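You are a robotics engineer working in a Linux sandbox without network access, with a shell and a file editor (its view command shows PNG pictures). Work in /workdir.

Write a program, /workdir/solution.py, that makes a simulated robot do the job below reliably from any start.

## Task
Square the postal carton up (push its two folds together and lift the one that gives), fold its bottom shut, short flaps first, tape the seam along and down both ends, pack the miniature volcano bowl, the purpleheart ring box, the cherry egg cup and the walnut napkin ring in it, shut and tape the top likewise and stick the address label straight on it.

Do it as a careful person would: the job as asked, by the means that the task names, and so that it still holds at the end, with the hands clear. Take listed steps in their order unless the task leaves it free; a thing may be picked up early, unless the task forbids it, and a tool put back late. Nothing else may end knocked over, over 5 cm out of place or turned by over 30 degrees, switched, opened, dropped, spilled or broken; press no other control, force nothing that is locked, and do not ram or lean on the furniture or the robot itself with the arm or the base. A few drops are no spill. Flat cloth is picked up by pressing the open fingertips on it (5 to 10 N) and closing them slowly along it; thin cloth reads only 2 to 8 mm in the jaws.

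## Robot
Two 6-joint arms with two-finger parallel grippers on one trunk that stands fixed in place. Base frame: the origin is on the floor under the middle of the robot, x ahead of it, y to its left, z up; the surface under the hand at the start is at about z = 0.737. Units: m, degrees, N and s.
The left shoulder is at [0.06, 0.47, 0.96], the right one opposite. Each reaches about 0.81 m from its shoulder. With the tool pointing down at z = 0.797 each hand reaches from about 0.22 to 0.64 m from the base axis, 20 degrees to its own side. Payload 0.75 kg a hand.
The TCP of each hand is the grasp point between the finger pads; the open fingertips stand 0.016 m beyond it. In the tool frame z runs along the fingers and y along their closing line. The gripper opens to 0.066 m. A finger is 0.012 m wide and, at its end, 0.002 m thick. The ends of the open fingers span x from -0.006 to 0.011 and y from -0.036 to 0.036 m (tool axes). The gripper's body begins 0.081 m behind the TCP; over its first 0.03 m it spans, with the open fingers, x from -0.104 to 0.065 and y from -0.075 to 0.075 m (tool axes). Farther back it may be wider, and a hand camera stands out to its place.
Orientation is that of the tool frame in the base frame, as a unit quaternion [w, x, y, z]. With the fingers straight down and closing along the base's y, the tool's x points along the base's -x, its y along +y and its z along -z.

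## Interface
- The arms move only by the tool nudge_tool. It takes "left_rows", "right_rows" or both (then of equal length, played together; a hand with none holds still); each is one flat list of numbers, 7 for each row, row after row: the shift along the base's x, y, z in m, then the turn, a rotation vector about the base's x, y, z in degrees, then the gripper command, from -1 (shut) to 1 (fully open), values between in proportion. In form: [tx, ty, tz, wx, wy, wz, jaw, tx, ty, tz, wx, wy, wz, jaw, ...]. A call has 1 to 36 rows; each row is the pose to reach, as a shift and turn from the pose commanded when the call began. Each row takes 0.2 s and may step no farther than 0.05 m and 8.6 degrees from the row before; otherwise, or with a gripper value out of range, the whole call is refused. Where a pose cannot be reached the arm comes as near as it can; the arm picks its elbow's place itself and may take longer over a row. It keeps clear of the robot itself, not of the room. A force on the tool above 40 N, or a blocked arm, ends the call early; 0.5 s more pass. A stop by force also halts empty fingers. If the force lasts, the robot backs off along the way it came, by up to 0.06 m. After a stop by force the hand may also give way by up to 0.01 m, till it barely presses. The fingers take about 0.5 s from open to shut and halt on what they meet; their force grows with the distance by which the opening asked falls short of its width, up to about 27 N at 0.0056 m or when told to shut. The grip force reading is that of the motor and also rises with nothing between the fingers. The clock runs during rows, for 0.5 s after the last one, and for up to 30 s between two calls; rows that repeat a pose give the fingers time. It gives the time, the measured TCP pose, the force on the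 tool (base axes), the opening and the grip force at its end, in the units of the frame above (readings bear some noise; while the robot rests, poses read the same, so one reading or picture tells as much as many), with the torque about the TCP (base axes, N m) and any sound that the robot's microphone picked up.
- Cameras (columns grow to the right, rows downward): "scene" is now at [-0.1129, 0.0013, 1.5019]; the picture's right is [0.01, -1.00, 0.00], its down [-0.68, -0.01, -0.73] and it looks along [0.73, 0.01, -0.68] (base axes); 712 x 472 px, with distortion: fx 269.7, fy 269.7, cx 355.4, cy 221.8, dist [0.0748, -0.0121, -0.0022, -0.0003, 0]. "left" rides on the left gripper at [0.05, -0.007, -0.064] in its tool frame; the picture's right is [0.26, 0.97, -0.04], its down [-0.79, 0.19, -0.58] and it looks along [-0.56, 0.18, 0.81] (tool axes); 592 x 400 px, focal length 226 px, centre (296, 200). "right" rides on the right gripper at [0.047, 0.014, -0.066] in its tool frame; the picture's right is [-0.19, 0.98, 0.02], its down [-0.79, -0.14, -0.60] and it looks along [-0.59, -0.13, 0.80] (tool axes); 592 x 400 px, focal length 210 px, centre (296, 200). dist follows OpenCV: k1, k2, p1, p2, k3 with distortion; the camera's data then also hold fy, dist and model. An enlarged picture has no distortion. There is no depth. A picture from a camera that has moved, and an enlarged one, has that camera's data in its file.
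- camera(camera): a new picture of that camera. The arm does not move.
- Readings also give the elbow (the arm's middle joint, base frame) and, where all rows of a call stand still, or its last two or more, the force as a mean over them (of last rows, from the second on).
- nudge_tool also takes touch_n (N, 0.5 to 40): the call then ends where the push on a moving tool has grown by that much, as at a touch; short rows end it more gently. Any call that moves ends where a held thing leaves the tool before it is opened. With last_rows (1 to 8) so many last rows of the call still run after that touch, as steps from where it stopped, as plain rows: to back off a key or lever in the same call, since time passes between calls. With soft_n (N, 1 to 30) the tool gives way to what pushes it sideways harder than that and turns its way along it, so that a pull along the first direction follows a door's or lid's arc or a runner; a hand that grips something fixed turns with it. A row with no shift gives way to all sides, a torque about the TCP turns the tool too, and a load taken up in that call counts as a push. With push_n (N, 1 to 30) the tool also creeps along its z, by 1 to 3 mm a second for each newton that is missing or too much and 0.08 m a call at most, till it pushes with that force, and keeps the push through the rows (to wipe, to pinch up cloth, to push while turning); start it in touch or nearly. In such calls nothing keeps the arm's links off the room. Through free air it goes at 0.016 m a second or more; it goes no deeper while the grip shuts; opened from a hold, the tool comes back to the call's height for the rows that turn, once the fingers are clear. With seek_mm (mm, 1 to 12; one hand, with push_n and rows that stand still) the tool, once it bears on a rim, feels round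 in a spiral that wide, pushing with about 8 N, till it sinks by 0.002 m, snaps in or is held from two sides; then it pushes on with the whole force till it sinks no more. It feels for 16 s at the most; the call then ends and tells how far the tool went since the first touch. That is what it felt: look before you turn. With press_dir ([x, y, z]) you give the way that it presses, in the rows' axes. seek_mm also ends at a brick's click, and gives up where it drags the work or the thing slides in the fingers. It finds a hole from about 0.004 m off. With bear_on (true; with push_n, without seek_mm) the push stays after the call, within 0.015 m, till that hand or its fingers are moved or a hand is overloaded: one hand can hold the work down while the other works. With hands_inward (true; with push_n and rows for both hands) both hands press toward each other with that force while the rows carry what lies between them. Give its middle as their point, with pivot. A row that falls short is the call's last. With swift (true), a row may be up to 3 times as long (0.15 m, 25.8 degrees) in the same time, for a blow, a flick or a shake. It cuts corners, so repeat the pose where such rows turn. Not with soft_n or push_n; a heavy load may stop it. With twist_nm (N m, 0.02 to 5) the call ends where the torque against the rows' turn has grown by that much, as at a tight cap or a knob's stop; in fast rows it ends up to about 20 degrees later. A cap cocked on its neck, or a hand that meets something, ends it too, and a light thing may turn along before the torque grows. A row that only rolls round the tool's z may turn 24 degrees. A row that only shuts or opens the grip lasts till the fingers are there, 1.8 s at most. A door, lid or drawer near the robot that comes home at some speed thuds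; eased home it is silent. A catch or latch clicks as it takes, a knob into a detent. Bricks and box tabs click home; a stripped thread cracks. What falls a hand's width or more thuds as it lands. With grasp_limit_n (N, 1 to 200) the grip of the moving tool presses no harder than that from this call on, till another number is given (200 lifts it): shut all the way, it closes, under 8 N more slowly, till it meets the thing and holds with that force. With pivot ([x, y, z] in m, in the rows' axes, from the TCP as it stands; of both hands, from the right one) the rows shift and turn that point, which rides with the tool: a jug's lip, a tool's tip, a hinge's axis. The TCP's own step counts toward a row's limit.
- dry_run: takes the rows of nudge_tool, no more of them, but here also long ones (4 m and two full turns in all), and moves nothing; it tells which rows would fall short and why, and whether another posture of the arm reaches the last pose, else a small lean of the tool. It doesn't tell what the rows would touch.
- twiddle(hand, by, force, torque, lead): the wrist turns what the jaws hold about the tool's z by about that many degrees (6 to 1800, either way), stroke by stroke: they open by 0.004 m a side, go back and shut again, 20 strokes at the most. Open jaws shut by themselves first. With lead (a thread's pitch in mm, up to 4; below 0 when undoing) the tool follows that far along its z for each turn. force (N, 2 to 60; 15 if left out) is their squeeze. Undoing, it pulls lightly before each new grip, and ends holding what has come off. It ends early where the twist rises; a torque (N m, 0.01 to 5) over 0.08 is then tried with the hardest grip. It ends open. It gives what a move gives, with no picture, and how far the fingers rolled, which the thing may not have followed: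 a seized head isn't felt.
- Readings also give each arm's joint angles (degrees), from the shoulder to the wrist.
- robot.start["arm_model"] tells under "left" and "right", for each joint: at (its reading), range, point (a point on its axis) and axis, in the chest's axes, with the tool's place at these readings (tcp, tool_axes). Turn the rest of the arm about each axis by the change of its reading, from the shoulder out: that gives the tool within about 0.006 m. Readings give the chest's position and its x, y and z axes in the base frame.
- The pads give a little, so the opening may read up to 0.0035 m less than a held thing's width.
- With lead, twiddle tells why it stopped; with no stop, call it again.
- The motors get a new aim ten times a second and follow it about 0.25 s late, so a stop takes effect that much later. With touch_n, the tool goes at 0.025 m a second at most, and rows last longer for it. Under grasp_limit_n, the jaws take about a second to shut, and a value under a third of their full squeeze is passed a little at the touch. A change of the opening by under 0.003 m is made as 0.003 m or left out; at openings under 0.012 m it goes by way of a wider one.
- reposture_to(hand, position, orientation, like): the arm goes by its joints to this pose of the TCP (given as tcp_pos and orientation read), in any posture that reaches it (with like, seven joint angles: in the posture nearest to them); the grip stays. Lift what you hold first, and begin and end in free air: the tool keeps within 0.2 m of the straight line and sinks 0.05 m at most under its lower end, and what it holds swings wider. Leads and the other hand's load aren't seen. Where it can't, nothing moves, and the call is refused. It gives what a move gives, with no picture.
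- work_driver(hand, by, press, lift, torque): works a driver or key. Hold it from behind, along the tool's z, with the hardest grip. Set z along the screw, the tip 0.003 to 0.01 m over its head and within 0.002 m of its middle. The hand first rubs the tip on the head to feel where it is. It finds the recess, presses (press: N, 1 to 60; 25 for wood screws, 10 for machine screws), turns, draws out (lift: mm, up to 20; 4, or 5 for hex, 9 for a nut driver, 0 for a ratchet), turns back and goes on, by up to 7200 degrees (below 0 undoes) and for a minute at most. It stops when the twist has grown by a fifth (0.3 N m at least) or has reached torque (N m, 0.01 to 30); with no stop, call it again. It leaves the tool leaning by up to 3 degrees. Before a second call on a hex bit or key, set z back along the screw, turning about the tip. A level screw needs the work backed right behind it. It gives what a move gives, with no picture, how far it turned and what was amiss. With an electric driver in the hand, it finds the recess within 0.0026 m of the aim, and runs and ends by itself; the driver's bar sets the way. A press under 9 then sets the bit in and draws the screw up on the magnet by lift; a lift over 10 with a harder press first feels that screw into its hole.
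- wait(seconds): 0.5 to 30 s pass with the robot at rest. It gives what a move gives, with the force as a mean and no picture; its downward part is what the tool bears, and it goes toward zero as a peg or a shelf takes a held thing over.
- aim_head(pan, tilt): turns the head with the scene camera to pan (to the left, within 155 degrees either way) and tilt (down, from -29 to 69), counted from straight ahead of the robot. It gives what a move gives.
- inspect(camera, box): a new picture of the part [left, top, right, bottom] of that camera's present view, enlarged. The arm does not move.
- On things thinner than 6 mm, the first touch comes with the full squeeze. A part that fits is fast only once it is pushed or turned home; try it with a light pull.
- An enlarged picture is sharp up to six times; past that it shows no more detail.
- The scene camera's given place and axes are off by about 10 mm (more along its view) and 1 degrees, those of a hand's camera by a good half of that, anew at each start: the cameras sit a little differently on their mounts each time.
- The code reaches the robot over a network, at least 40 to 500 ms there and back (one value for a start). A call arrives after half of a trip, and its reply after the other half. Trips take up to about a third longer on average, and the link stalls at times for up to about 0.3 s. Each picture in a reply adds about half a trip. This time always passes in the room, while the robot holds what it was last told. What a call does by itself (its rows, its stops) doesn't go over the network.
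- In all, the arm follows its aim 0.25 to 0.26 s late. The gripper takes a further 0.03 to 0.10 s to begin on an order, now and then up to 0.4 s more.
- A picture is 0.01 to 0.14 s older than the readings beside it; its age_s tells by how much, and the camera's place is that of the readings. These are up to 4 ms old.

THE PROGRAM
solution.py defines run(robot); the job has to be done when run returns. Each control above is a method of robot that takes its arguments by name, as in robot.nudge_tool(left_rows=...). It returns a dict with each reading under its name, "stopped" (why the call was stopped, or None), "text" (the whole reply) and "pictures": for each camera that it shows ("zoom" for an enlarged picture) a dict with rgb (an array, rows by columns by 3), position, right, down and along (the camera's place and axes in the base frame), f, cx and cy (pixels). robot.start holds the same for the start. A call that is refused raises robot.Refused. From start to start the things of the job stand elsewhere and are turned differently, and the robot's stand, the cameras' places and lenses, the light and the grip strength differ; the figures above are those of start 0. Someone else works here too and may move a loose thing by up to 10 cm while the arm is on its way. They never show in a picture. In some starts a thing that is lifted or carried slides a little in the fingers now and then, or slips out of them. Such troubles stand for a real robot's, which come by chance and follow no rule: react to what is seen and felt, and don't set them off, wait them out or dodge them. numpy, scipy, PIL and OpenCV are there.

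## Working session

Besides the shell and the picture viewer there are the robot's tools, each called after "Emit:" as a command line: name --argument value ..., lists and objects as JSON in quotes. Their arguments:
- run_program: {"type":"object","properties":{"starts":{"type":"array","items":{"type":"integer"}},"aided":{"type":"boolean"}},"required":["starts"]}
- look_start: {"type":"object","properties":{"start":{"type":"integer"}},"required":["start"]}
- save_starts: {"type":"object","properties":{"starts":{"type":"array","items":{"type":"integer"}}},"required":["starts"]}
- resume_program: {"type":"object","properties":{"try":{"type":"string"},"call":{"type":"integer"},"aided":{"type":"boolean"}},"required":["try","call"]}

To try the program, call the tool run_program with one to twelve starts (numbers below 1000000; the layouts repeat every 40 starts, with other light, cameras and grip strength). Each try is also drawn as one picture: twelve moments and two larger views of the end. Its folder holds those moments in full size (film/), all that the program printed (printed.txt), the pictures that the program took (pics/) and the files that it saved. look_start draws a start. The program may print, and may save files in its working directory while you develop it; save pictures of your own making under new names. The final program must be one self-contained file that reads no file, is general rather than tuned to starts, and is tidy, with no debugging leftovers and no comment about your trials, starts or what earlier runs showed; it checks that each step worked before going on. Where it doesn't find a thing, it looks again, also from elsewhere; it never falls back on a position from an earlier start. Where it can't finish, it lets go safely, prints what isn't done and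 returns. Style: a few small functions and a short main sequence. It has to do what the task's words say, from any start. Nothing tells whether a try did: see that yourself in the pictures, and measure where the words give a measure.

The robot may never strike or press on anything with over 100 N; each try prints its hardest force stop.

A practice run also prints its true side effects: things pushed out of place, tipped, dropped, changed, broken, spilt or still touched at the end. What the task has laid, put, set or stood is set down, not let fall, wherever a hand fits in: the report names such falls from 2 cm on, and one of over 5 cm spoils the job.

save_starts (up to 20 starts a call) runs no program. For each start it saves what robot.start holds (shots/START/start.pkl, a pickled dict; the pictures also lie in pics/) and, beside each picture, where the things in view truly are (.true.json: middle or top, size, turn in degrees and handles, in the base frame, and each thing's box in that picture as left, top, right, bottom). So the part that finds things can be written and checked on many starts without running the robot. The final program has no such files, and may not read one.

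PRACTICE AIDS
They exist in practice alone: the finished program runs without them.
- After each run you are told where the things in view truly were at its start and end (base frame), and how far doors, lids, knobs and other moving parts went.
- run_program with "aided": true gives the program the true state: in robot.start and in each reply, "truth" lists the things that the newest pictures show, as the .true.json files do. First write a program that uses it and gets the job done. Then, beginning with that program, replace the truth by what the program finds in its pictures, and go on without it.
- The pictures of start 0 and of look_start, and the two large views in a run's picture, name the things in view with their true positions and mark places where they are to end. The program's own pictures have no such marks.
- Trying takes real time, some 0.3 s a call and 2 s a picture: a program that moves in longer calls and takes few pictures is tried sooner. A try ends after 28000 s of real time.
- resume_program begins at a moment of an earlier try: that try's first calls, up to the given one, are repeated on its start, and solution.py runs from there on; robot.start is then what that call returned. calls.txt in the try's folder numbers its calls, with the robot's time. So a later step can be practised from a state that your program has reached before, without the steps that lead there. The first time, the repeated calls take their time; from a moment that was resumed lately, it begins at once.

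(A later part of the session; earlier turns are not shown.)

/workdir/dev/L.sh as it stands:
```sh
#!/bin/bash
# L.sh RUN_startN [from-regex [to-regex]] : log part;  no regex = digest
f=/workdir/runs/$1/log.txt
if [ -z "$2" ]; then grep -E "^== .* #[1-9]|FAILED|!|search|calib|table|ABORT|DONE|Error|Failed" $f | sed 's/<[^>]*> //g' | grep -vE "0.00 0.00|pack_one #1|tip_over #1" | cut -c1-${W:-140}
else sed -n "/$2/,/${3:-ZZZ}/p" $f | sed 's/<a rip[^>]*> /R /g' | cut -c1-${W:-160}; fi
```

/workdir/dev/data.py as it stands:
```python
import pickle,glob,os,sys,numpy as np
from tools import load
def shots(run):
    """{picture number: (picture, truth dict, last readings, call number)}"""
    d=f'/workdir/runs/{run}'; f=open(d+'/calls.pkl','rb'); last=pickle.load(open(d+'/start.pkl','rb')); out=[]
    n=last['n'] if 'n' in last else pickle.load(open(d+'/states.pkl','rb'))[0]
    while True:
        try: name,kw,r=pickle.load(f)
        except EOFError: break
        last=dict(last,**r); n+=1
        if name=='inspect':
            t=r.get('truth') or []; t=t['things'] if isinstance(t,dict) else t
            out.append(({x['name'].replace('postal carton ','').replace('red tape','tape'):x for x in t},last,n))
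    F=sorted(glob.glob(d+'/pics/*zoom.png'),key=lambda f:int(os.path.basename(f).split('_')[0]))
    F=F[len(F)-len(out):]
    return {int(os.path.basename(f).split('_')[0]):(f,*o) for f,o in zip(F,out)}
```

```bash
cd /workdir && for r in 100 101; do echo RUN $r; for d in runs/${r}_start*; do echo $d; grep -h -E " (fork|square|over):" $d/log.txt | cut -c1-230; done; done 2>&1 | head -120
```

```text
RUN 100
runs/100_start42
  225 fork: 355 -56 740 yaw -82 tilt 1 a 80  | l -0 -0 4 F -0 2 5 g 66 | r 5 4 9 F -3 -7 3 g 66
  227 square: 355 -55 737 yaw -82 tilt 2 a 101  | l 0 1 4 F -3 7 6 g 65 | r 2 -4 4 F -7 -14 22 g 66
  231 over: 363 -54 733 yaw -82 tilt 0 a 135  | l -1 1 1 F 3 -3 -3 g 66 | r 7 1 6 F -2 -8 16 g 65
runs/100_start44
  176 fork: 363 -151 748 yaw -85 tilt 1 a 78  | l 5 3 2 F 0 2 2 g 66 | r 6 -1 5 F 1 -7 2 g 66
  178 square: 364 -149 746 yaw -85 tilt 2 a 101  | l 6 4 2 F -4 13 10 g 66 | r 3 -1 4 F -5 -8 22 g 66
  182 over: 370 -157 742 yaw -86 tilt 0 a 135  | l -1 1 -1 F 4 -4 -3 g 66 | r 6 -4 6 F -5 -7 19 g 66
runs/100_start46
  218 fork: 378 -122 749 yaw -95 tilt 2 a 78  | l 5 2 5 F -0 2 0 g 66 | r 5 -0 4 F -3 -8 7 g 66
  220 square: 379 -124 744 yaw -95 tilt 0 a 103  | l 8 4 5 F 1 4 6 g 66 | r 2 4 1 F -0 -1 16 g 66
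  224 over: 385 -126 744 yaw -95 tilt 0 a 135  | l 1 2 -1 F 3 -3 -3 g 66 | r 5 -1 6 F -4 -7 20 g 65
runs/100_start47
  186 fork: 407 -139 742 yaw -84 tilt 1 a 79  | l 6 2 5 F 1 1 2 g 66 | r 2 2 6 F -2 -5 2 g 66
  188 square: 408 -137 741 yaw -84 tilt 2 a 100  | l 7 4 6 F -4 9 9 g 66 | r 0 -1 4 F -7 -10 22 g 66
  192 over: 416 -146 737 yaw -85 tilt 0 a 135  | l -0 1 -2 F 3 -2 -2 g 66 | r 4 -4 6 F -5 -9 19 g 66
runs/100_start48
  194 fork: 366 -105 746 yaw -84 tilt 2 a 79  | l 5 0 5 F -0 3 4 g 66 | r 5 -1 6 F -3 -8 5 g 66
  196 square: 367 -104 744 yaw -84 tilt 2 a 102  | l 5 1 5 F -3 7 6 g 65 | r 1 -2 4 F -7 -12 25 g 66
  200 over: 375 -110 740 yaw -84 tilt 0 a 135  | l -2 1 -2 F 3 -3 -2 g 66 | r 4 -3 7 F -4 -9 22 g 66
runs/100_start50
  179 fork: 382 -168 755 yaw -84 tilt 0 a 81  | l 6 0 3 F 3 -0 1 g 66 | r 6 5 9 F -0 -3 -1 g 66
  181 square: 381 -169 752 yaw -84 tilt 2 a 101  | l 4 1 3 F -1 7 6 g 66 | r 4 -2 5 F -7 -10 20 g 66
  185 over: 386 -168 749 yaw -84 tilt 0 a 135  | l 1 -4 1 F 3 -4 -1 g 66 | r 6 2 6 F -6 -5 13 g 66
runs/100_start51
  201 fork: 378 -91 749 yaw -94 tilt 1 a 76  | l 6 3 0 F 3 -2 -2 g 66 | r 6 -0 8 F -3 -8 4 g 66
  203 square: 379 -88 745 yaw -94 tilt 2 a 100  | l 7 5 0 F -4 12 8 g 65 | r 6 0 5 F -4 -6 18 g 66
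  207 over: 382 -96 742 yaw -93 tilt 0 a 135  | l 1 -1 1 F 4 -1 -3 g 66 | r 6 -0 6 F -5 -8 19 g 66
runs/100_start52
  205 fork: 376 -109 752 yaw -87 tilt 1 a 77  | l 7 2 5 F -0 3 5 g 66 | r 6 -2 5 F -4 -7 3 g 66
  207 square: 377 -108 750 yaw -87 tilt 2 a 101  | l 8 3 5 F -4 12 14 g 66 | r 6 0 5 F -2 -4 20 g 66
  211 over: 383 -116 747 yaw -88 tilt 0 a 135  | l 1 1 -2 F 4 -2 -2 g 66 | r 8 -3 7 F -5 -7 20 g 65
runs/100_start62
  241 fork: 366 -76 747 yaw -88 tilt 0 a 78  | l 5 3 5 F 0 4 5 g 66 | r 5 2 6 F -3 -7 3 g 66
  243 square: 366 -76 744 yaw -89 tilt 2 a 101  | l 6 4 6 F -2 7 10 g 66 | r 2 1 5 F -5 -8 20 g 66
  247 over: 371 -84 741 yaw -88 tilt 0 a 135  | l 1 3 -4 F 3 -2 -3 g 66 | r 5 -2 7 F -5 -7 18 g 66
runs/100_start68
  241 fork: 385 -16 748 yaw -85 tilt 2 a 77  | l 1 2 3 F -1 4 5 g 66 | r 8 -2 6 F -4 -9 4 g 66
  243 square: 386 -15 746 yaw -84 tilt 2 a 101  | l 1 4 3 F -6 12 12 g 65 | r 4 -1 5 F -4 -9 21 g 66
  247 over: 396 -23 742 yaw -85 tilt 0 a 135  | l -2 1 -2 F 4 -2 -2 g 66 | r 10 -4 7 F -3 -9 19 g 65
runs/100_start93
  282 fork: 372 -82 746 yaw -77 tilt 0 a 78  | l 8 5 4 F -5 18 18 g 66 | r 4 1 7 F -3 -6 1 g 66
runs/100_start95
  242 fork: 349 -70 749 yaw -71 tilt 1 a 78  | l 3 2 -0 F 0 4 8 g 66 | r 4 0 6 F 1 -6 2 g 66
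  244 square: 350 -69 747 yaw -71 tilt 2 a 100  | l 4 3 0 F -7 13 11 g 66 | r 6 -2 6 F -6 -12 24 g 66
  248 over: 362 -74 743 yaw -72 tilt 0 a 135  | l 3 -2 1 F 2 -4 -1 g 66 | r 9 -2 6 F -4 -8 19 g 65
RUN 101
runs/101_start100
  199 fork: 401 -147 756 yaw -88 tilt 1 a 78  | l 7 3 4 F 4 -3 -1 g 66 | r 4 3 9 F -5 -4 0 g 66
  201 square: 402 -145 756 yaw -87 tilt 6 a 85  | l 8 4 4 F -4 10 9 g 65 | r 20 -19 9 F -5 -18 22 g 67
  205 over: 402 29 749 yaw -90 tilt 0 a 40  | l -1 2 -2 F 4 -2 -2 g 66 | r 3 -2 -3 F -4 -4 2 g 66
  260 fork: 397 -97 754 yaw -92 tilt 1 a 78  | l 4 3 3 F 1 0 -0 g 66 | r 5 1 6 F -5 -7 4 g 66
  262 square: 398 -96 754 yaw -91 tilt 3 a 92  | l 5 4 4 F -5 9 9 g 65 | r 10 -8 7 F -6 -12 21 g 66
  266 over: 403 -104 749 yaw -91 tilt 0 a 135  | l 0 2 -1 F 5 -2 -3 g 66 | r 6 -2 7 F -6 -8 17 g 66
runs/101_start101
  200 fork: 388 -96 753 yaw -94 tilt 0 a 80  | l 2 1 1 F 3 -0 -3 g 66 | r 4 4 8 F -4 -6 1 g 66
  202 square: 388 -94 751 yaw -94 tilt 2 a 97 bl2 | l 4 2 1 F -3 7 8 g 65 | r 4 1 5 F -2 -3 14 g 66
  206 over: 389 -98 748 yaw -94 tilt 0 a 135  | l 2 0 3 F 4 -2 -2 g 66 | r 6 0 7 F -5 -6 12 g 65
runs/101_start105
  200 fork: 356 -20 755 yaw -78 tilt 2 a 77  | l -1 0 3 F -1 4 6 g 66 | r 6 -2 5 F -3 -9 5 g 66
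  202 square: 356 -19 754 yaw -77 tilt 3 a 94  | l -1 1 4 F -7 12 16 g 65 | r 8 -3 7 F -5 -11 23 g 66
  206 over: 368 -27 750 yaw -79 tilt 0 a 135  | l -5 1 -2 F 2 -4 -2 g 66 | r 7 -4 8 F -4 -10 20 g 66
runs/101_start106
  204 fork: 374 -173 748 yaw -90 tilt 1 a 80  | l 6 1 6 F 0 -0 2 g 65 | r 4 2 6 F -3 -6 2 g 66
  206 square: 374 -172 747 yaw -90 tilt 2 a 100  | l 7 1 6 F -5 9 10 g 65 | r 2 5 3 F -3 -3 18 g 66
  210 over: 380 -176 743 yaw -90 tilt 0 a 135  | l 1 1 -2 F 4 -4 -2 g 66 | r 5 -1 7 F -6 -7 19 g 65
runs/101_start109
  252 fork: 368 -159 743 yaw -87 tilt 1 a 76  | l 9 4 5 F -0 2 2 g 66 | r 4 -2 5 F 0 -6 3 g 66
  345 fork: 382 -89 745 yaw -82 tilt 4 a 76 bl4 | l 17 7 14 F 1 10 17 g 66 | r -1 -8 2 F -3 -11 7 g 66
  416 fork: 374 -147 737 yaw -71 tilt 0 a 3  | l 6 2 2 F 1 -2 -0 g 66 | r -6 1 8 F 0 -0 -3 g 66
  418 square: 374 -147 737 yaw -71 tilt 0 a 3  | l 5 0 3 F 1 -2 2 g 66 | r -6 -10 -15 F 1 -0 1 g 66
  422 over: 374 -147 737 yaw -71 tilt 0 a 3  | l 1 -1 1 F 2 -4 -3 g 66 | r -4 -17 -9 F -2 -1 2 g 66
  480 fork: 371 -148 737 yaw -71 tilt 0 a 3  | l 4 1 2 F 2 -2 2 g 66 | r -6 0 7 F 1 -1 -3 g 66
  482 square: 371 -148 737 yaw -71 tilt 0 a 3  | l 3 -1 3 F -0 0 4 g 66 | r -7 -11 -16 F 1 0 1 g 66
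  486 over: 371 -148 737 yaw -71 tilt 0 a 3  | l 3 2 -2 F 2 -3 -3 g 66 | r -5 -16 -10 F -1 -1 1 g 66
  544 fork: 374 -148 737 yaw -73 tilt 0 a 3  | l 3 -1 2 F 1 -3 1 g 66 | r -7 -1 7 F 0 0 -4 g 66
  546 square: 374 -148 737 yaw -73 tilt 0 a 3  | l 1 -2 3 F -1 2 5 g 66 | r -9 -12 -17 F -1 -1 1 g 66
  550 over: 374 -148 737 yaw -73 tilt 0 a 3  | l 1 0 -2 F 3 -4 -2 g 66 | r -9 -18 -14 F -3 -3 1 g 66
runs/101_start133
  252 fork: 358 -83 746 yaw -80 tilt 0 a 79  | l 10 4 5 F -2 9 8 g 66 | r 4 3 7 F -3 -7 4 g 66
  254 square: 359 -82 746 yaw -79 tilt 5 a 86  | l 10 5 5 F -4 13 14 g 65 | r 20 -17 8 F -3 -20 23 g 67
  258 over: 360 -83 740 yaw -79 tilt 0 a 135  | l 1 -2 2 F 3 -3 -2 g 66 | r 2 3 6 F -6 -7 16 g 66
runs/101_start81
  216 fork: 383 -36 750 yaw -83 tilt 1 a 76  | l 2 4 5 F -6 15 17 g 66 | r 5 -1 6 F -3 -9 4 g 66
  218 square: 384 -34 751 yaw -82 tilt 5 a 86  | l 2 5 5 F -12 20 23 g 66 | r 18 -15 10 F -6 -18 24 g 66
  222 over: 388 11 744 yaw -83 tilt 0 a 118  | l -1 -0 1 F 4 -2 -3 g 66 | r 1 23 30 F -1 5 21 g 66
runs/101_start83
  218 fork: 386 -154 744 yaw -87 tilt 0 a 2  | l 5 -0 1 F 4 -5 -3 g 66 | r -2 8 5 F -2 -0 -2 g 66
  220 square: 386 -154 744 yaw -87 tilt 0 a 2  | l -0 -2 1 F 1 -3 2 g 66 | r -6 -0 -13 F -4 -2 0 g 66
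  224 over: 386 -154 744 yaw -87 tilt 0 a 2  | l 2 -1 -1 F 3 -4 -2 g 66 | r -2 -2 -7 F -3 -3 0 g 66
  258 fork: 393 -149 749 yaw -84 tilt 1 a 80  | l 2 -1 4 F 1 1 3 g 66 | r 3 -1 5 F -1 -6 2 g 66
  260 square: 392 -147 748 yaw -84 tilt 2 a 98  | l 3 1 4 F -3 6 8 g 65 | r 1 0 5 F -7 -6 20 g 66
  264 over: 401 -153 744 yaw -84 tilt 0 a 135  | l 0 0 -3 F 3 -3 -4 g 66 | r 5 -2 7 F -6 -8 22 g 65
runs/101_start85
  232 fork: 380 -5 739 yaw -83 tilt 2 a 78  | l 2 0 2 F -1 2 7 g 66 | r 5 0 7 F -3 -9 4 g 66
  234 square: 380 -4 739 yaw -82 tilt 4 a 92  | l 3 2 2 F -4 6 11 g 65 | r 14 -8 8 F -4 -13 22 g 66
  238 over: 391 -10 734 yaw -83 tilt 0 a 135  | l 1 -1 0 F 4 -1 -2 g 66 | r 8 -3 7 F -4 -8 19 g 65
runs/101_start89
  220 fork: 365 -76 752 yaw -93 tilt 1 a 76  | l 7 3 2 F 0 3 4 g 66 | r 6 1 9 F -3 -7 4 g 66
  222 square: 367 -74 752 yaw -92 tilt 6 a 83  | l 7 5 3 F -2 8 9 g 65 | r 22 -21 11 F -5 -25 26 g 67
  226 over: 373 102 744 yaw -94 tilt 0 a 38  | l 2 -0 -3 F 4 -2 -2 g 66 | r -0 -2 -7 F -4 -4 1 g 66
  282 fork: 357 -61 750 yaw -92 tilt 1 a 78  | l 4 2 5 F -1 6 4 g 66 | r 5 2 6 F -4 -8 6 g 66
  284 square: 359 -60 750 yaw -91 tilt 4 a 91  | l 5 3 5 F -5 10 12 g 65 | r 14 -12 8 F -5 -18 24 g 67
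  288 over: 366 -67 744 yaw -91 tilt 0 a 135  | l -1 1 -1 F 2 -1 -2 g 66 | r 6 -1 7 F -3 -8 18 g 66
runs/101_start94
  182 fork: 422 -84 743 yaw -87 tilt 1 a 81  | l 4 -2 4 F 2 0 2 g 66 | r 5 4 9 F -4 -7 2 g 66
  184 square: 422 -82 742 yaw -87 tilt 6 a 89  | l 5 0 4 F -5 9 10 g 65 | r 19 -16 9 F -5 -16 21 g 66
  188 over: 428 -84 736 yaw -88 tilt 0 a 135  | l -1 -1 -3 F 5 -2 -2 g 66 | r 7 -1 6 F -5 -6 13 g 66
runs/101_start96
  188 fork: 368 -118 756 yaw -89 tilt 1 a 78  | l 1 -0 4 F 0 1 1 g 66 | r 5 -1 6 F -2 -9 4 g 66
  190 square: 369 -117 757 yaw -88 tilt 6 a 85  | l 2 1 5 F -5 10 12 g 65 | r 18 -21 8 F -6 -22 25 g 67
  194 over: 371 -120 750 yaw -95 tilt 0 a 135 tb-8 | l 1 0 0 F 4 -3 -2 g 66 | r 1 0 5 F -4 -7 18 g 66
```

```bash
cd /workdir && cat src/a_core.py
```

```text
"""Square a postal carton up, shut and tape its bottom, pack it, shut and tape its top, and label it."""
import re
from collections import namedtuple
from contextlib import suppress
from functools import partial
from itertools import islice, product, takewhile

import cv2
import numpy as np
from numpy.linalg import norm
from scipy.optimize import least_squares
from scipy.spatial import ConvexHull
from scipy.spatial.transform import Rotation as Rot

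X, Y, Z = np.eye(3)
SIDE = {"left": 1.0, "right": -1.0}


class Failed(Exception):
    """A step of the job could not be done."""


def unit(v):
    v = np.asarray(v, float)
    return v / norm(v)


def turn(axis, degrees):
    return Rot.from_rotvec(unit(axis) * np.radians(degrees)).as_matrix()


def rotvec(R):
    return np.degrees(Rot.from_matrix(R).as_rotvec())


def tool_axes(along, camera_side):
    """Tool orientation with the fingers along one vector and the camera toward the other."""
    z = unit(along)
    x = unit(camera_side - z * (z @ camera_side))
    return np.column_stack([x, np.cross(z, x), z])


DOWN = tool_axes(-Z, -X)
UPPER, FORE, HAND, KINK = 0.306, 0.300, 0.200, 11.3


def joints(side, p, R):
    """Joint angles that put the TCP at this pose, or None if it is out of reach."""
    w = p - HAND * R[:, 2] - np.array([0.06, 0.47 * SIDE[side], 0.96])
    r, d = np.hypot(w[0], w[1]), norm(w)
    if d > UPPER + FORE - 1e-3:
        return None
    yaw = np.degrees(np.arctan2(w[1], w[0]))
    bend = np.degrees(np.arccos((d * d - UPPER ** 2 - FORE ** 2) / (2 * UPPER * FORE)))
    lean = np.degrees(np.arctan2(r, w[2]) - np.arccos((d * d + UPPER ** 2 - FORE ** 2) / (2 * UPPER * d)))
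    F = turn(Z, yaw) @ turn(Y, lean + bend - 90)
    M = F.T @ R @ np.array([[0, 0, -1], [0, 1, 0], [1, 0, 0.]])
    a, b, c = Rot.from_matrix(M).as_euler("XYX", degrees=True)
    s = -SIDE[side]
    return np.array([s * yaw, lean - KINK, 0, bend + KINK, s * a, b, s * c])


def tool_pose(side, q):
    """Pose of the TCP at these joint angles."""
    s = -SIDE[side]
    upper = turn(Z, s * q[0]) @ turn(Y, q[1] + KINK)
    fore = upper @ turn(Y, q[3] - KINK - 90)
    R = fore @ Rot.from_euler("XYX", [s * q[4], q[5], s * q[6]], degrees=True).as_matrix() @ np.array([[0, 0, 1], [0, 1, 0], [-1, 0, 0.]])
    return np.array([0.06, 0.47 * SIDE[side], 0.96]) + UPPER * upper[:, 2] + FORE * fore[:, 0] + HAND * R[:, 2], R


LOW = np.array([-175, -104, -999, 2, -175, -105, -175.])
HIGH = np.array([175, 70, 999, 178, 175, 126, 175.])
STIFFNESS = np.array([72, 210, 1, 210, 65, 100, 7.])
SAG = np.array([0, 2.2, 0, 2.0, 4.0, 2.0, 0])
FRICTION = np.array([0.25, 0.03, 0, 0.38, 0.2, 0.1, 0.35])
LOAD_FRICTION = np.array([0, 1.15, 0, 0.3, 0.5, 0.3, 0])
OPEN, SHUT, NO_PUSH = 1.0, -1.0, np.zeros(3)
Pose = namedtuple("Pose", "p R jaw push", defaults=(None, None, None, NO_PUSH))
Tool = namedtuple("Tool", "tip centre weight")
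FINGERS = Tool(0.016 * Z, 0 * Z, 0.0)


def tip_at(point, R, jaw=None, push=NO_PUSH):
    """The pose that puts the fingertips at a point, pushing with a force."""
    return Pose(point - 0.016 * R[:, 2], R, jaw, push)


def margin(q):
    """Degrees left to the nearest joint limit."""
    return -99.0 if q is None else float(min((q - LOW).min(), (HIGH - q).min()))


def blend(R0, R1, t):
    return Rot.from_rotvec(np.radians(rotvec(R1 @ R0.T)) * t).as_matrix() @ R0


def strides(a, b, step, swing):
    """How many rows it takes from one pose to another."""
    return max(1, int(np.ceil(max(norm(b.p - a.p) / step, norm(rotvec(b.R @ a.R.T)) / swing, norm(b.push - a.push) / 3))))


def between(a, b, count):
    return [Pose(a.p + (b.p - a.p) * t, blend(a.R, b.R, t), b.jaw, a.push + (b.push - a.push) * t)
            for t in np.arange(1, count + 1) / count]


class Arm:
    """One arm: where its hand is, the pose wanted of it, and the pose commanded to get there."""
    tool, error = FINGERS, np.zeros(10)

    def __init__(self, side, rig):
        self.side, self.rig, self.trim = side, rig, np.zeros((2, 7))
        self.read(rig.robot.start)
        self.rest(OPEN)

    def move(self, *poses, **options):
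        self.rig.move(*({self: pose} for pose in poses), **options)

    def swing(self, pose):
        self.rig.swing(**{self.side: pose})

    def pose(self, q):
        """The true pose at these joint readings. The arm's error is an offset for each joint and a shift of its shoulder."""
        p, R = tool_pose(self.side, q + self.error[:7])
        return Pose(p + self.error[7:], R)

    def angles(self, pose):
        q = joints(self.side, pose.p - self.error[7:], pose.R)
        return None if q is None else q - self.error[:7]

    def read(self, reply):
        s = self.side
        if s + "_tcp_pos" in reply:
            p, self.q, self.force = (np.array(reply[s + key], float) for key in ("_tcp_pos", "_joint angles", "_contact_force"))
            self.told, self.gap = Pose(p, Rot.from_quat(np.roll(reply[s + "_orientation"], -1)).as_matrix()), reply[s + "_finger_gap"]
            true, (p, R) = self.pose(self.q), tool_pose(s, self.q)
            self.p, self.R = self.told.p + true.p - p, true.R @ R.T @ self.told.R
            self.tip = self.p + 0.016 * self.R[:, 2]

    def command(self, pose):
        """The pose to command next so that the soft, sticky joints come to rest at the wanted one."""
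        q = self.angles(pose)
        if q is None:
            return pose
        nudged = [self.pose(q + 0.01 * e) for e in np.eye(7)]
        tip, mass, load = (np.degrees([n.p - pose.p + (n.R - pose.R) @ point for n in nudged]) / 0.01
                           for point in (self.tool.tip, -0.11 * Z, self.tool.centre))
        strain = np.degrees((tip @ pose.push + load[:, 2] * self.tool.weight) / STIFFNESS)
        self.way, self.last = np.clip(self.way + (q + 0.2 * strain - self.last) / 0.15, -1, 1), q + 0.2 * strain
        q = q + strain + SAG * mass[:, 2] + (FRICTION + LOAD_FRICTION * np.abs(mass[:, 2])) * self.way
        return Pose(*tool_pose(self.side, np.clip(q + (self.trim * self.shares()).sum(0), LOW + 0.3, HIGH - 0.3)), pose.jaw)

    def shares(self):
        return np.array([1 + self.way, 1 - self.way]) / 2

    def rest(self, jaw):
        """Aim at the pose that the arm is in."""
        self.goal, self.way, self.last = Pose(self.p, self.R, jaw), np.zeros(7), self.angles(self)
        self.last = self.q if self.last is None else self.last
        self.sent = self.command(self.goal)

    def learn(self):
        """After a move in free air, what is missing corrects later moves, mostly those the same way."""
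        wanted, got = self.angles(self.goal), self.angles(self)
        if wanted is not None and got is not None and abs(got[5]) > 12:
            self.trim = np.clip(self.trim + np.clip(wanted - got, -1, 1) * (0.25 + 0.5 * self.shares()), -2.5, 2.5)


class Rig:
    """The robot with its two arms."""

    def __init__(self, robot):
        self.robot = robot
        self.left, self.right = self.arms = Arm("left", self), Arm("right", self)

    def call(self, name, **arguments):
        reply = getattr(self.robot, name)(**arguments)
        self.left.read(reply)
        self.right.read(reply)
        return reply

    def move(self, *stops, step=0.03, swing=7.0, hold=0, free=False, **options):
        """Straight lines through stops, each a pose for both hands or a dict with that of one."""
        rows = {}
        for stop in stops:
            stop = stop if isinstance(stop, dict) else dict(zip(self.arms, stop))
            count = max(strides(rows.setdefault(arm, [arm.goal])[-1], pose, step, swing) for arm, pose in stop.items())
            for arm, pose in stop.items():
                rows[arm] += between(rows[arm][-1], pose, count)
        self.play({arm: r[1:] + r[-1:] * hold for arm, r in rows.items()}, free, options)

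    def swing(self, left=None, right=None):
        """Through free air joint by joint, over whatever is in the way."""
        ways = {arm: free_way(arm, pose, self.solids()) for arm, pose in zip(self.arms, (left, right))
                if pose and (strides(pose, arm.goal, 0.001, 1) > 1 or pose.jaw not in (None, arm.goal.jaw))}
        if ways:
            count = max(map(len, ways.values()))
            self.play({arm: way + way[-1:] * (count - len(way)) for arm, way in ways.items()}, True, {})

    def play(self, poses, free, options):
        rows = {arm: [(arm.goal, arm.sent)] for arm in poses}
        commands = {arm: [arm.command(pose) for pose in poses[arm]] for arm in poses}
        for i in range(len(next(iter(poses.values())))):
            count = max(strides(rows[arm][-1][1], commands[arm][i], 0.049, 8.4) for arm in poses)
            for arm in poses:
                rows[arm] += [(poses[arm][i], c) for c in between(rows[arm][-1][1], commands[arm][i], count)]
        rows = {arm: r[1:] for arm, r in rows.items()}
        while all(rows.values()):
            count = min(len(list(takewhile(lambda row: norm(rotvec(row[1].R @ arm.sent.R.T)) < 140, r[:36])))
                        for arm, r in rows.items())
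            reply = self.call("nudge_tool", **options, **{
                arm.side + "_rows": [float(v) for _, c in r[:count] for v in (*(c.p - arm.sent.p), *rotvec(c.R @ arm.sent.R.T), c.jaw)]
                for arm, r in rows.items()})
            slip = re.search(r"stopped in row (\d+).*left the tool", reply["text"])
            count = min(count, int(slip[1])) if slip else count
            for arm, r in rows.items():
                arm.goal, arm.sent = r[count - 1]
                rows[arm] = r[count:]
            if reply["stopped"] or "out of reach" in reply["text"]:
                for arm in rows:
                    self.stay(arm)
                if not slip or any(arm.goal.jaw == SHUT and arm.gap < 0.001 for arm in rows):
                    raise Failed("a thing slipped from the hand" if slip else "a move was cut short")
                return self.play({arm: [pose for pose, _ in r] for arm, r in rows.items()}, False, options)
        for arm in rows if free else ():
            if norm(arm.p - poses[arm][-1].p) > 0.022:
                log('  !! resync', arm.side, fmt(1000 * (arm.p - arm.goal.p)))  # dbg
                self.stay(arm)
                arm.move(poses[arm][-1])
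            arm.learn()

    def stay(self, arm):
        """After a move that was cut short, aim at the pose that the arm has got to."""
        arm.rest(arm.goal.jaw)
        c = arm.sent
        try:
            self.call("reposture_to", hand=arm.side, position=c.p.tolist(), like=arm.q.tolist(),
                      orientation=np.roll(Rot.from_matrix(c.R).as_quat(), 1).tolist())
        except self.robot.Refused:
            arm.sent = arm.told._replace(jaw=c.jaw)
```

```bash
cd /workdir && W=220 dev/L.sh 101_start109 215 560 | head -120
```

```text
  215 carton 0.63 367 -251 -83 2 -0 -0 -0 0 | e 0 1 yaw -83 tilt 0 a 2 
  place 367 -251 -83 -> 360 -240 -90 bench 400 -125 739
  slide 4 -50 -87 0
  217 carton 0.54 367 -251 -83 2 -0 -0 -0 0 | e 0 1 yaw -83 tilt 0 a 2 
  222 carton 0.64 363 -241 -88 2 -0 -0 -0 0 | e 0 1 yaw -88 tilt 0 a 2 
  place 363 -241 -88 -> 363 -241 -88 bench 400 -125 739
  224 carton 0.57 363 -241 -88 2 -0 -0 -0 0 | e 0 1 yaw -88 tilt 0 a 2 
  243 up -7 1 force 27 span 0.347: 361 -159 740 yaw -87 tilt 2 a 2  | l 3 0 4 F -6 25 5 g 66 | r -1 10 -1 F 0 -22 -2 g 43
  245 span 0.359: 360 -156 752 yaw -87 tilt 8 a 15  | l 4 4 4 F -8 14 7 g 65 | r -1 -3 -2 F -1 -10 -2 g 43
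  250 rest: 363 -160 740 yaw -86 tilt 1 a 26  | l 5 1 6 F 0 -0 0 g 66 | r 1 -0 2 F 4 0 -1 g 66
  252 fork: 368 -159 743 yaw -87 tilt 1 a 76  | l 9 4 5 F -0 2 2 g 66 | r 4 -2 5 F 0 -6 3 g 66
  ! 253 stopped in row 6 (right hand): the force on the tool passed its limit at 42 N (the readings are from after the stop)
  256 FAILED a move was cut short @1094: 370 -157 745 yaw -86 tilt 6 a 77  | l 0 0 0 F 0 -1 0 g 65 | r 1 -2 0 F -1 -2 -0 g 66
  ! 259 stopped in row 12 (left hand): the arm was blocked (hand on something outside)
  265 carton 0.57 380 -164 -82 30 -0 -0 0 0 | e 0 1 yaw -82 tilt 0 a 30 
== 0 square_up #2 call 265 t 446 cpu 53
  place 381 -174 -82 -> 381 -174 -82 bench 400 -125 739
  shift volcano bowl left 279 105 739 -> 510 130 739 20 -131 ease 100 42 -1.00
  273 grip: 276 107 745 yaw -119 tilt 0 z -4 16 tip 279 109 3 | l -1 2 -3 F 1 0 4 g 42
  278 put: 507 130 746 yaw -99 tilt 0 z -3 17 tip 511 134 5 | l 1 1 -1 F 2 -1 2 g 42
  shift egg cup left 378 98 739 -> 310 90 739 0 -105 -101 -98 -93 ease 81 100 -1.00
  search egg cup 0.58 0.82
  294 grip: 374 97 757 yaw 80 tilt 0 z -4 40 tip 378 97 12 | l -2 1 -2 F 1 -1 1 g 40
  299 put: 308 88 758 yaw 80 tilt 0 z -3 41 tip 311 88 13 | l -1 1 -0 F 0 -1 2 g 40
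  shift napkin ring left 445 81 739 -> 430 110 739 0 -119 -119 -118 -116 -115 -112 -102 -102 -101 -97 -94 -89 ease 72 97 -1.00
  search napkin ring 0.54 0.82
  315 grip: 443 80 752 yaw -118 tilt 0 z -4 30 tip 443 87 8 | l -0 3 -3 F 2 -2 2 g 50
  320 put: 429 107 755 yaw -119 tilt 0 z -1 33 tip 430 114 10 | l 1 1 -1 F 1 -1 2 g 50
  326 carton 0.53 380 -164 -82 30 -0 0 0 -0 | e 0 1 yaw -82 tilt 0 a 30 
  336 up -7 0 force 14 span 0.346: 370 -91 737 yaw -83 tilt 0 a 30  | l 4 3 5 F -5 14 7 g 66 | r -7 9 -1 F -3 -13 7 g 43
  338 span 0.346: 369 -94 738 yaw -82 tilt 0 a 40  | l 2 1 5 F -7 9 6 g 65 | r -5 8 1 F -0 -3 -3 g 43
  343 rest: 380 -94 745 yaw -82 tilt 5 a 33  | l 16 2 17 F 3 2 12 g 66 | r 1 -0 2 F 6 2 -1 g 66
  345 fork: 382 -89 745 yaw -82 tilt 4 a 76 bl4 | l 17 7 14 F 1 10 17 g 66 | r -1 -8 2 F -3 -11 7 g 66
  ! 346 stopped in row 3 (left hand): the force on the tool passed its limit at 59 N (the readings are from after the stop)
  349 FAILED a move was cut short @1094: 387 -79 742 yaw -82 tilt 3 a 72  | l 1 1 -1 F 2 -0 -3 g 66 | r -1 -1 -1 F 3 -2 6 g 66
  ! 352 stopped in row 13 (left hand): the arm was blocked (hand on something outside)
  358 carton 0.55 393 -117 -70 31 0 0 0 0 | e ? yaw -70 tilt 0 a -1 
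== 0 square_up #3 call 358 t 594 cpu 64
  place 397 -128 -70 -> 360 -180 -90 bench 400 -125 739
  search egg cup 0.07 0.81
  !! no better spot egg cup
  slide -4 -25 -97 0
  364 carton 0.51 394 -118 -70 31 0 0 0 0 | e 0 -0 yaw -70 tilt 0 a 31 
  369 carton 0.60 398 -182 -70 5 0 -0 -0 -0 | e ? yaw -70 tilt 0 a -1 
  place 398 -182 -70 -> 360 -220 -90 bench 400 -125 739
  slide -9 -49 -87 0
  371 carton 0.53 398 -182 -70 4 -0 -0 -0 -0 | e -0 0 yaw -70 tilt 0 a 4 
  376 carton 0.63 400 -221 -69 4 -0 -0 -0 0 | e ? yaw -69 tilt 0 a -1 
  place 400 -222 -69 -> 360 -220 -90 bench 400 -125 739
  slide -9 -49 -87 0
  378 carton 0.52 400 -222 -69 4 0 -0 -0 0 | e -0 0 yaw -69 tilt 0 a 4 
  383 carton 0.62 399 -218 -71 4 -0 0 0 -0 | e ? yaw -71 tilt 0 a -1 
  385 carton 0.55 399 -218 -71 4 0 0 -0 -0 | e 0 0 yaw -71 tilt 0 a 3 
  407 up -4 -2 force 27 span 0.337: 374 -147 737 yaw -71 tilt 0 a 3  | l 7 -13 14 F 0 0 -2 g 66 | r -19 58 12 F 4 2 -2 g 43
  409 span 0.340: 374 -147 737 yaw -71 tilt 0 a 3  | l 3 -3 4 F -5 6 2 g 66 | r -3 11 11 F -1 -1 -3 g 43
  414 rest: 374 -147 737 yaw -71 tilt 0 a 3  | l 6 2 2 F 1 -2 0 g 66 | r 6 -7 12 F 6 1 -0 g 66
  416 fork: 374 -147 737 yaw -71 tilt 0 a 3  | l 6 2 2 F 1 -2 -0 g 66 | r -6 1 8 F 0 -0 -3 g 66
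  418 square: 374 -147 737 yaw -71 tilt 0 a 3  | l 5 0 3 F 1 -2 2 g 66 | r -6 -10 -15 F 1 -0 1 g 66
  422 over: 374 -147 737 yaw -71 tilt 0 a 3  | l 1 -1 1 F 2 -4 -3 g 66 | r -4 -17 -9 F -2 -1 2 g 66
  426 carton 0.59 398 -218 -71 4 0 0 0 0 | e ? yaw -71 tilt 0 a -1 
== 0 square_up #4 call 426 t 742 cpu 80
  place 399 -218 -71 -> 360 -220 -90 bench 400 -125 739
  slide -9 -49 -87 0
  428 carton 0.52 398 -218 -71 4 0 0 0 0 | e -0 0 yaw -71 tilt 0 a 3 
  433 carton 0.62 396 -219 -70 4 0 0 -0 0 | e ? yaw -70 tilt 0 a -1 
  place 396 -219 -70 -> 360 -220 -90 bench 400 -125 739
  slide -9 -49 -87 0
  435 carton 0.50 396 -219 -70 4 0 0 -0 0 | e -0 0 yaw -70 tilt 0 a 3 
  440 carton 0.62 398 -219 -70 4 0 -0 0 0 | e ? yaw -70 tilt 0 a -1 
  place 398 -219 -70 -> 360 -220 -90 bench 400 -125 739
  slide -9 -49 -87 0
  442 carton 0.51 398 -219 -70 4 0 0 0 0 | e -0 0 yaw -70 tilt 0 a 3 
  447 carton 0.62 395 -219 -71 4 0 0 0 -0 | e ? yaw -71 tilt 0 a -1 
  449 carton 0.56 395 -219 -71 3 -0 -0 -0 -0 | e -0 -0 yaw -71 tilt 0 a 3 
  471 up -4 -2 force 27 span 0.337: 371 -148 737 yaw -71 tilt 0 a 3  | l 4 -15 14 F -1 2 -1 g 66 | r -18 56 12 F 4 0 -2 g 43
  473 span 0.342: 371 -148 737 yaw -71 tilt 0 a 3  | l 3 -3 3 F -4 7 2 g 66 | r -2 8 12 F -0 -1 -2 g 43
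  478 rest: 371 -148 737 yaw -71 tilt 0 a 3  | l 4 1 2 F 1 -2 2 g 66 | r 6 -6 13 F 5 1 -1 g 66
  480 fork: 371 -148 737 yaw -71 tilt 0 a 3  | l 4 1 2 F 2 -2 2 g 66 | r -6 0 7 F 1 -1 -3 g 66
  482 square: 371 -148 737 yaw -71 tilt 0 a 3  | l 3 -1 3 F -0 0 4 g 66 | r -7 -11 -16 F 1 0 1 g 66
  486 over: 371 -148 737 yaw -71 tilt 0 a 3  | l 3 2 -2 F 2 -3 -3 g 66 | r -5 -16 -10 F -1 -1 1 g 66
  490 carton 0.59 395 -219 -71 4 0 -0 -0 -0 | e ? yaw -71 tilt 0 a -1 
== 0 square_up #5 call 490 t 886 cpu 94
  place 395 -219 -71 -> 360 -220 -90 bench 400 -125 739
  slide -9 -49 -87 0
  492 carton 0.51 395 -219 -71 4 0 -0 0 -0 | e -0 -0 yaw -71 tilt 0 a 3 
  497 carton 0.62 396 -222 -71 4 0 0 -0 -0 | e ? yaw -71 tilt 0 a -1 
  place 396 -222 -71 -> 360 -220 -90 bench 400 -125 739
  slide -9 -49 -87 0
  499 carton 0.51 396 -222 -71 4 -0 -0 -0 -0 | e -0 -0 yaw -71 tilt 0 a 3 
  504 carton 0.62 396 -221 -72 4 -0 0 0 -0 | e ? yaw -72 tilt 0 a -1 
  place 396 -221 -72 -> 360 -220 -90 bench 400 -125 739
  slide -9 -49 -87 0
  506 carton 0.52 396 -221 -72 4 -0 0 0 -0 | e 0 0 yaw -72 tilt 0 a 3 
  511 carton 0.62 396 -220 -73 4 -0 -0 -0 -0 | e ? yaw -73 tilt 0 a -1 
  513 carton 0.56 396 -219 -73 4 -0 -0 0 -0 | e -0 1 yaw -73 tilt 0 a 3 
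  535 up -4 -2 force 27 span 0.340: 374 -148 737 yaw -73 tilt 0 a 3  | l 2 -12 11 F -1 3 -0 g 66 | r -14 55 15 F 3 0 -1 g 43
  537 span 0.344: 374 -148 737 yaw -73 tilt 0 a 3  | l -1 -4 3 F -5 6 3 g 66 | r -1 9 12 F -0 -2 -3 g 43
  542 rest: 374 -148 737 yaw -73 tilt 0 a 3  | l 3 -1 2 F 2 -3 -0 g 66 | r 7 -6 14 F 6 1 -1 g 66
  544 fork: 374 -148 737 yaw -73 tilt 0 a 3  | l 3 -1 2 F 1 -3 1 g 66 | r -7 -1 7 F 0 0 -4 g 66
  546 square: 374 -148 737 yaw -73 tilt 0 a 3  | l 1 -2 3 F -1 2 5 g 66 | r -9 -12 -17 F -1 -1 1 g 66
  550 over: 374 -148 737 yaw -73 tilt 0 a 3  | l 1 0 -2 F 3 -4 -2 g 66 | r -9 -18 -14 F -3 -3 1 g 66
  554 carton 0.60 396 -220 -73 4 -0 -0 -0 -0 | e ? yaw -73 tilt 0 a -1 
ABORT Traceback (most recent call last):
  File "solution.py", line 1807, in run
    for g.k in range(g.k, min(STOP, len(JOB))): until(g, *JOB[g.k][1:])
                                                ~~~~~^^^^^^^^^^^^^^^^^^
  File "solution.py", line 1674, in until
    raise Failed(reason)
<run_path>.Failed: a move was cut short
```

```bash
cd /workdir && grep -h -E " (up .*span|span [0-9.]+):" runs/10[01]_start*/log.txt | cut -c1-200
```

```text
  216 up -7 1 force 25 span 0.347: 356 -51 733 yaw -83 tilt 0 a 6  | l 4 2 4 F -0 18 8 g 66 | r 2 10 -1 F 2 -24 -2 g 43
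  218 span 0.355: 351 -50 739 yaw -82 tilt 3 a 29  | l -1 4 3 F -4 7 6 g 66 | r 1 3 -1 F 1 -6 -2 g 43
  167 up -4 0 force 27 span 0.350: 363 -148 742 yaw -86 tilt 0 a 7  | l 6 1 3 F -4 23 7 g 66 | r 2 9 -0 F 2 -24 -1 g 43
  169 span 0.352: 359 -150 745 yaw -86 tilt 1 a 34  | l 2 2 2 F -7 11 4 g 66 | r -1 4 -2 F 0 -5 -2 g 43
  209 up -7 1 force 27 span 0.348: 379 -120 744 yaw -96 tilt 0 a 8  | l 4 1 6 F -5 23 5 g 66 | r 1 10 0 F -2 -21 -1 g 43
  211 span 0.350: 376 -121 748 yaw -96 tilt 1 a 33  | l 2 1 4 F -8 10 6 g 65 | r -1 4 -2 F -1 -5 -2 g 43
  177 up -7 0 force 27 span 0.348: 405 -137 737 yaw -85 tilt 0 a 8  | l 5 1 6 F -4 20 8 g 66 | r -2 9 -1 F 3 -23 -1 g 43
  179 span 0.348: 404 -139 739 yaw -83 tilt 1 a 37  | l 2 1 5 F -8 11 7 g 66 | r -1 6 -1 F 0 -5 -2 g 43
  185 up -7 -1 force 27 span 0.349: 364 -101 740 yaw -85 tilt 0 a 8  | l 5 1 5 F -3 20 5 g 66 | r -1 9 1 F 2 -23 -1 g 43
  187 span 0.349: 361 -104 742 yaw -85 tilt 1 a 36  | l 2 1 4 F -5 9 7 g 65 | r -2 4 -1 F -1 -5 -3 g 43
  170 up -4 1 force 25 span 0.349: 378 -168 749 yaw -85 tilt 0 a 8  | l 3 -2 3 F -0 15 7 g 66 | r 3 5 -1 F -1 -24 1 g 43
  172 span 0.348: 376 -168 749 yaw -85 tilt 0 a 39  | l 1 -0 2 F -8 13 5 g 65 | r 3 6 -2 F -0 -6 -2 g 43
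  192 up -2 0 force 27 span 0.348: 377 -90 742 yaw -94 tilt 0 a 8  | l 3 0 0 F 2 16 3 g 66 | r 5 10 1 F -0 -20 -1 g 43
  194 span 0.355: 374 -90 749 yaw -95 tilt 4 a 27  | l 2 3 -1 F -6 10 5 g 66 | r 1 1 -2 F -1 -5 -1 g 43
  196 up -4 0 force 27 span 0.347: 376 -107 747 yaw -87 tilt 0 a 8  | l 6 1 4 F -1 17 5 g 66 | r 1 11 2 F 4 -22 0 g 43
  198 span 0.351: 372 -111 750 yaw -87 tilt 1 a 35  | l 2 -0 4 F -5 8 6 g 65 | r -0 2 -1 F -0 -5 -3 g 43
  232 up -7 0 force 27 span 0.346: 367 -77 741 yaw -89 tilt 0 a 7  | l 4 0 4 F -2 20 4 g 66 | r 3 9 -0 F 2 -22 -3 g 43
  234 span 0.348: 363 -79 744 yaw -89 tilt 1 a 35  | l 3 0 4 F -6 10 5 g 65 | r -1 5 -1 F 1 -6 -2 g 43
  200 up -2 0 force 25 span 0.346: 381 -10 746 yaw -87 tilt 2 a 2  | l 4 3 2 F -6 21 6 g 66 | r -0 11 1 F 4 -19 -2 g 43
  202 span 0.363: 381 -6 768 yaw -86 tilt 13 a 2  | l 3 5 2 F -6 11 7 g 65 | r 4 -5 -1 F -4 -14 3 g 43
  232 up -2 -0 force 25 span 0.348: 386 -12 742 yaw -87 tilt 0 a 7  | l 5 3 3 F -6 20 8 g 66 | r -1 11 0 F 2 -18 -2 g 43
  234 span 0.349: 382 -17 743 yaw -86 tilt 0 a 37  | l -1 0 3 F -7 9 7 g 65 | r -1 5 -2 F -4 -8 2 g 43
  273 up -4 1 force 25 span 0.346: 368 -84 740 yaw -78 tilt 0 a 8  | l 4 -0 4 F -5 18 4 g 66 | r 1 9 1 F 4 -21 -2 g 42
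  275 span 0.347: 364 -88 741 yaw -77 tilt 0 a 37  | l 0 -1 3 F -8 8 5 g 66 | r -0 5 -1 F 1 -5 -2 g 42
  233 up -2 1 force 23 span 0.347: 348 -70 743 yaw -72 tilt 0 a 8  | l 3 -1 0 F -6 18 3 g 66 | r 1 8 -0 F 10 -19 -1 g 43
  235 span 0.347: 345 -72 744 yaw -72 tilt 0 a 39  | l -0 -0 -1 F -6 9 3 g 66 | r -2 7 -2 F 1 -5 -1 g 43
  190 up -4 -0 force 27 span 0.347: 400 -143 749 yaw -89 tilt 0 a 8  | l 6 3 4 F -3 20 2 g 66 | r 3 13 2 F -2 -22 0 g 44
  192 span 0.352: 396 -145 754 yaw -89 tilt 2 a 31  | l 4 3 3 F -9 11 6 g 66 | r 1 5 1 F -1 -6 -2 g 43
  251 up -4 -6 force 27 span 0.348: 398 -96 749 yaw -94 tilt 0 a 8  | l 5 1 3 F 0 18 4 g 66 | r 2 8 -0 F -3 -24 1 g 43
  253 span 0.348: 397 -96 749 yaw -93 tilt 0 a 38  | l 6 3 2 F -7 11 4 g 66 | r 1 7 -2 F -0 -4 -2 g 43
  191 up -2 -0 force 27 span 0.347: 388 -94 748 yaw -94 tilt 0 a 7  | l 0 -0 1 F -4 23 6 g 66 | r 3 9 -0 F 1 -24 -2 g 43
  193 span 0.352: 389 -93 752 yaw -94 tilt 2 a 31  | l 3 2 0 F -8 8 3 g 66 | r 3 4 -1 F -1 -6 -2 g 43
  191 up -4 1 force 23 span 0.348: 355 -18 750 yaw -79 tilt 0 a 10  | l 2 0 3 F -6 19 9 g 66 | r -3 8 2 F 2 -22 -1 g 43
  193 span 0.350: 350 -19 753 yaw -79 tilt 1 a 35  | l -2 2 3 F -5 7 4 g 66 | r -5 4 -3 F 1 -4 -2 g 43
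  195 up -7 -0 force 27 span 0.348: 372 -170 743 yaw -91 tilt 0 a 8  | l 4 0 6 F 1 15 5 g 66 | r 2 9 -1 F -2 -21 -2 g 43
  197 span 0.350: 369 -172 745 yaw -90 tilt 1 a 36  | l 0 1 5 F -6 12 8 g 65 | r 1 5 -1 F -1 -5 -2 g 43
  243 up -7 1 force 27 span 0.347: 361 -159 740 yaw -87 tilt 2 a 2  | l 3 0 4 F -6 25 5 g 66 | r -1 10 -1 F 0 -22 -2 g 43
  245 span 0.359: 360 -156 752 yaw -87 tilt 8 a 15  | l 4 4 4 F -8 14 7 g 65 | r -1 -3 -2 F -1 -10 -2 g 43
  336 up -7 0 force 14 span 0.346: 370 -91 737 yaw -83 tilt 0 a 30  | l 4 3 5 F -5 14 7 g 66 | r -7 9 -1 F -3 -13 7 g 43
  338 span 0.346: 369 -94 738 yaw -82 tilt 0 a 40  | l 2 1 5 F -7 9 6 g 65 | r -5 8 1 F -0 -3 -3 g 43
  407 up -4 -2 force 27 span 0.337: 374 -147 737 yaw -71 tilt 0 a 3  | l 7 -13 14 F 0 0 -2 g 66 | r -19 58 12 F 4 2 -2 g 43
  409 span 0.340: 374 -147 737 yaw -71 tilt 0 a 3  | l 3 -3 4 F -5 6 2 g 66 | r -3 11 11 F -1 -1 -3 g 43
  471 up -4 -2 force 27 span 0.337: 371 -148 737 yaw -71 tilt 0 a 3  | l 4 -15 14 F -1 2 -1 g 66 | r -18 56 12 F 4 0 -2 g 43
  473 span 0.342: 371 -148 737 yaw -71 tilt 0 a 3  | l 3 -3 3 F -4 7 2 g 66 | r -2 8 12 F -0 -1 -2 g 43
  535 up -4 -2 force 27 span 0.340: 374 -148 737 yaw -73 tilt 0 a 3  | l 2 -12 11 F -1 3 -0 g 66 | r -14 55 15 F 3 0 -1 g 43
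  537 span 0.344: 374 -148 737 yaw -73 tilt 0 a 3  | l -1 -4 3 F -5 6 3 g 66 | r -1 9 12 F -0 -2 -3 g 43
  243 up -7 1 force 27 span 0.348: 352 -84 740 yaw -81 tilt 0 a 6  | l 6 0 6 F -3 20 4 g 66 | r -1 9 -2 F 3 -23 -0 g 43
  245 span 0.348: 349 -86 740 yaw -80 tilt 0 a 36  | l 2 -1 5 F -6 9 5 g 65 | r -1 4 -3 F 0 -5 -2 g 43
  207 up -4 1 force 25 span 0.347: 385 -37 744 yaw -85 tilt 0 a 8  | l 6 0 6 F -4 20 7 g 66 | r 1 9 2 F 3 -22 -0 g 43
  209 span 0.346: 380 -41 745 yaw -85 tilt 0 a 38  | l 1 -1 4 F -8 8 9 g 65 | r -1 6 0 F -1 -5 -0 g 43
  209 up -2 -0 force 27 span 0.346: 384 -154 744 yaw -86 tilt 0 a 2  | l -13 -20 13 F -3 5 1 g 66 | r -6 49 -0 F -1 -1 -1 g 43
  211 span 0.333: 385 -153 744 yaw -86 tilt 0 a 2  | l -3 -6 4 F -7 7 3 g 66 | r -1 13 -2 F -1 -1 -3 g 43
  249 up -4 -0 force 27 span 0.345: 387 -147 744 yaw -86 tilt 0 a 8  | l -2 -3 3 F -1 17 4 g 66 | r -1 9 -0 F 2 -24 -1 g 43
  251 span 0.349: 387 -146 748 yaw -86 tilt 2 a 34  | l -0 1 2 F -5 8 3 g 65 | r -1 5 -1 F 0 -6 -3 g 43
  223 up -2 -0 force 23 span 0.347: 379 -3 734 yaw -85 tilt 0 a 7  | l 4 -0 2 F -4 19 8 g 66 | r -0 9 -1 F 3 -20 -2 g 43
  225 span 0.348: 376 -4 736 yaw -84 tilt 1 a 36  | l 1 1 1 F -6 7 4 g 66 | r -2 5 -1 F -4 -9 0 g 43
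  211 up -4 0 force 27 span 0.346: 363 -77 744 yaw -93 tilt 0 a 7  | l 0 -1 3 F -4 23 5 g 66 | r 3 8 1 F -2 -23 -3 g 43
  213 span 0.351: 364 -76 749 yaw -93 tilt 2 a 32  | l 4 2 1 F -5 9 2 g 65 | r 2 4 0 F -1 -7 -0 g 43
  273 up -7 -2 force 27 span 0.348: 359 -59 744 yaw -93 tilt 0 a 8  | l 5 1 5 F -3 22 7 g 66 | r 3 9 1 F -2 -24 0 g 43
  275 span 0.347: 354 -63 745 yaw -92 tilt 0 a 40  | l -1 -1 4 F -6 8 8 g 66 | r 1 7 2 F -3 -6 2 g 43
  173 up -4 -0 force 23 span 0.347: 422 -79 736 yaw -88 tilt 0 a 7  | l 7 0 4 F -6 21 6 g 66 | r 1 9 -1 F 0 -23 -2 g 43
  175 span 0.346: 418 -81 737 yaw -88 tilt 0 a 38  | l 4 0 3 F -8 10 6 g 65 | r -1 7 0 F -1 -5 -2 g 43
  179 up -7 -1 force 27 span 0.348: 368 -116 750 yaw -89 tilt 0 a 7  | l 2 -1 4 F -3 20 5 g 66 | r 2 9 0 F 2 -21 -4 g 43
  181 span 0.351: 364 -117 753 yaw -89 tilt 1 a 33  | l -1 -0 3 F -7 9 7 g 65 | r -1 3 -1 F 1 -6 -3 g 43
```

```bash
cd /workdir && sed -n '344,366p' runs/101_start109/calls.txt | cut -c1-260; cat dev/vs.py | head -60
```

```text
344 574.5 s nudge_tool
345 574.6 s inspect
346 575.8 s nudge_tool
347 576.7 s reposture_to
348 577.5 s reposture_to
349 577.6 s inspect
350 579.3 s wait
351 580.5 s nudge_tool
352 583.6 s nudge_tool
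353 584.4 s reposture_to
354 586.0 s wait
355 587.3 s nudge_tool
356 589.7 s nudge_tool
357 594.1 s nudge_tool
358 594.3 s inspect
359 598.3 s inspect
360 598.6 s inspect
361 599.2 s inspect
362 599.6 s inspect
363 603.8 s nudge_tool
364 603.9 s inspect
365 605.4 s nudge_tool
366 612.1 s nudge_tool
import os,glob,sys
sys.path.insert(0,'/workdir/dev'); os.makedirs('/tmp/vs',exist_ok=True); os.chdir('/tmp/vs')
exec(''.join(open(f).read() for f in sorted(glob.glob('/workdir/src/?_*.py'))+['/workdir/dev/hooks.py']))
from data import shots as _shots
from tools import load,save
def shots(run): return {k:(F,{_name(t['name']):t for t in tr.values()},r,n) for k,(F,tr,r,n) in _shots(run).items()}
def at_call(run): return {v[3]:v for v in shots(run).values()}
src=open('/workdir/dev/vt.py').read(); exec(src[src.index('def fmt'):src.index('N={')])
def arm_of(side,r): return Arm(side,types.SimpleNamespace(robot=types.SimpleNamespace(start=r)))
def state(run,n=10**9):
    global _G
    f=open(f'/workdir/runs/{run}/states.pkl','rb'); S={}
    while True:
        try: k,b=pickle.load(f); S[k]=b
        except EOFError: break
    _G=g=_Worker.__new__(_Worker); g.__dict__.update(_Un(io.BytesIO(S[max([k for k in S if k<=n] or [min(S)])])).load()); return g
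def calls(run):
    f=open(f'/workdir/runs/{run}/calls.pkl','rb'); n=pickle.load(open(f'/workdir/runs/{run}/start.pkl','rb'))['n']; C={}
    while True:
        try: n+=1; C[n]=pickle.load(f)
        except EOFError: return C
```

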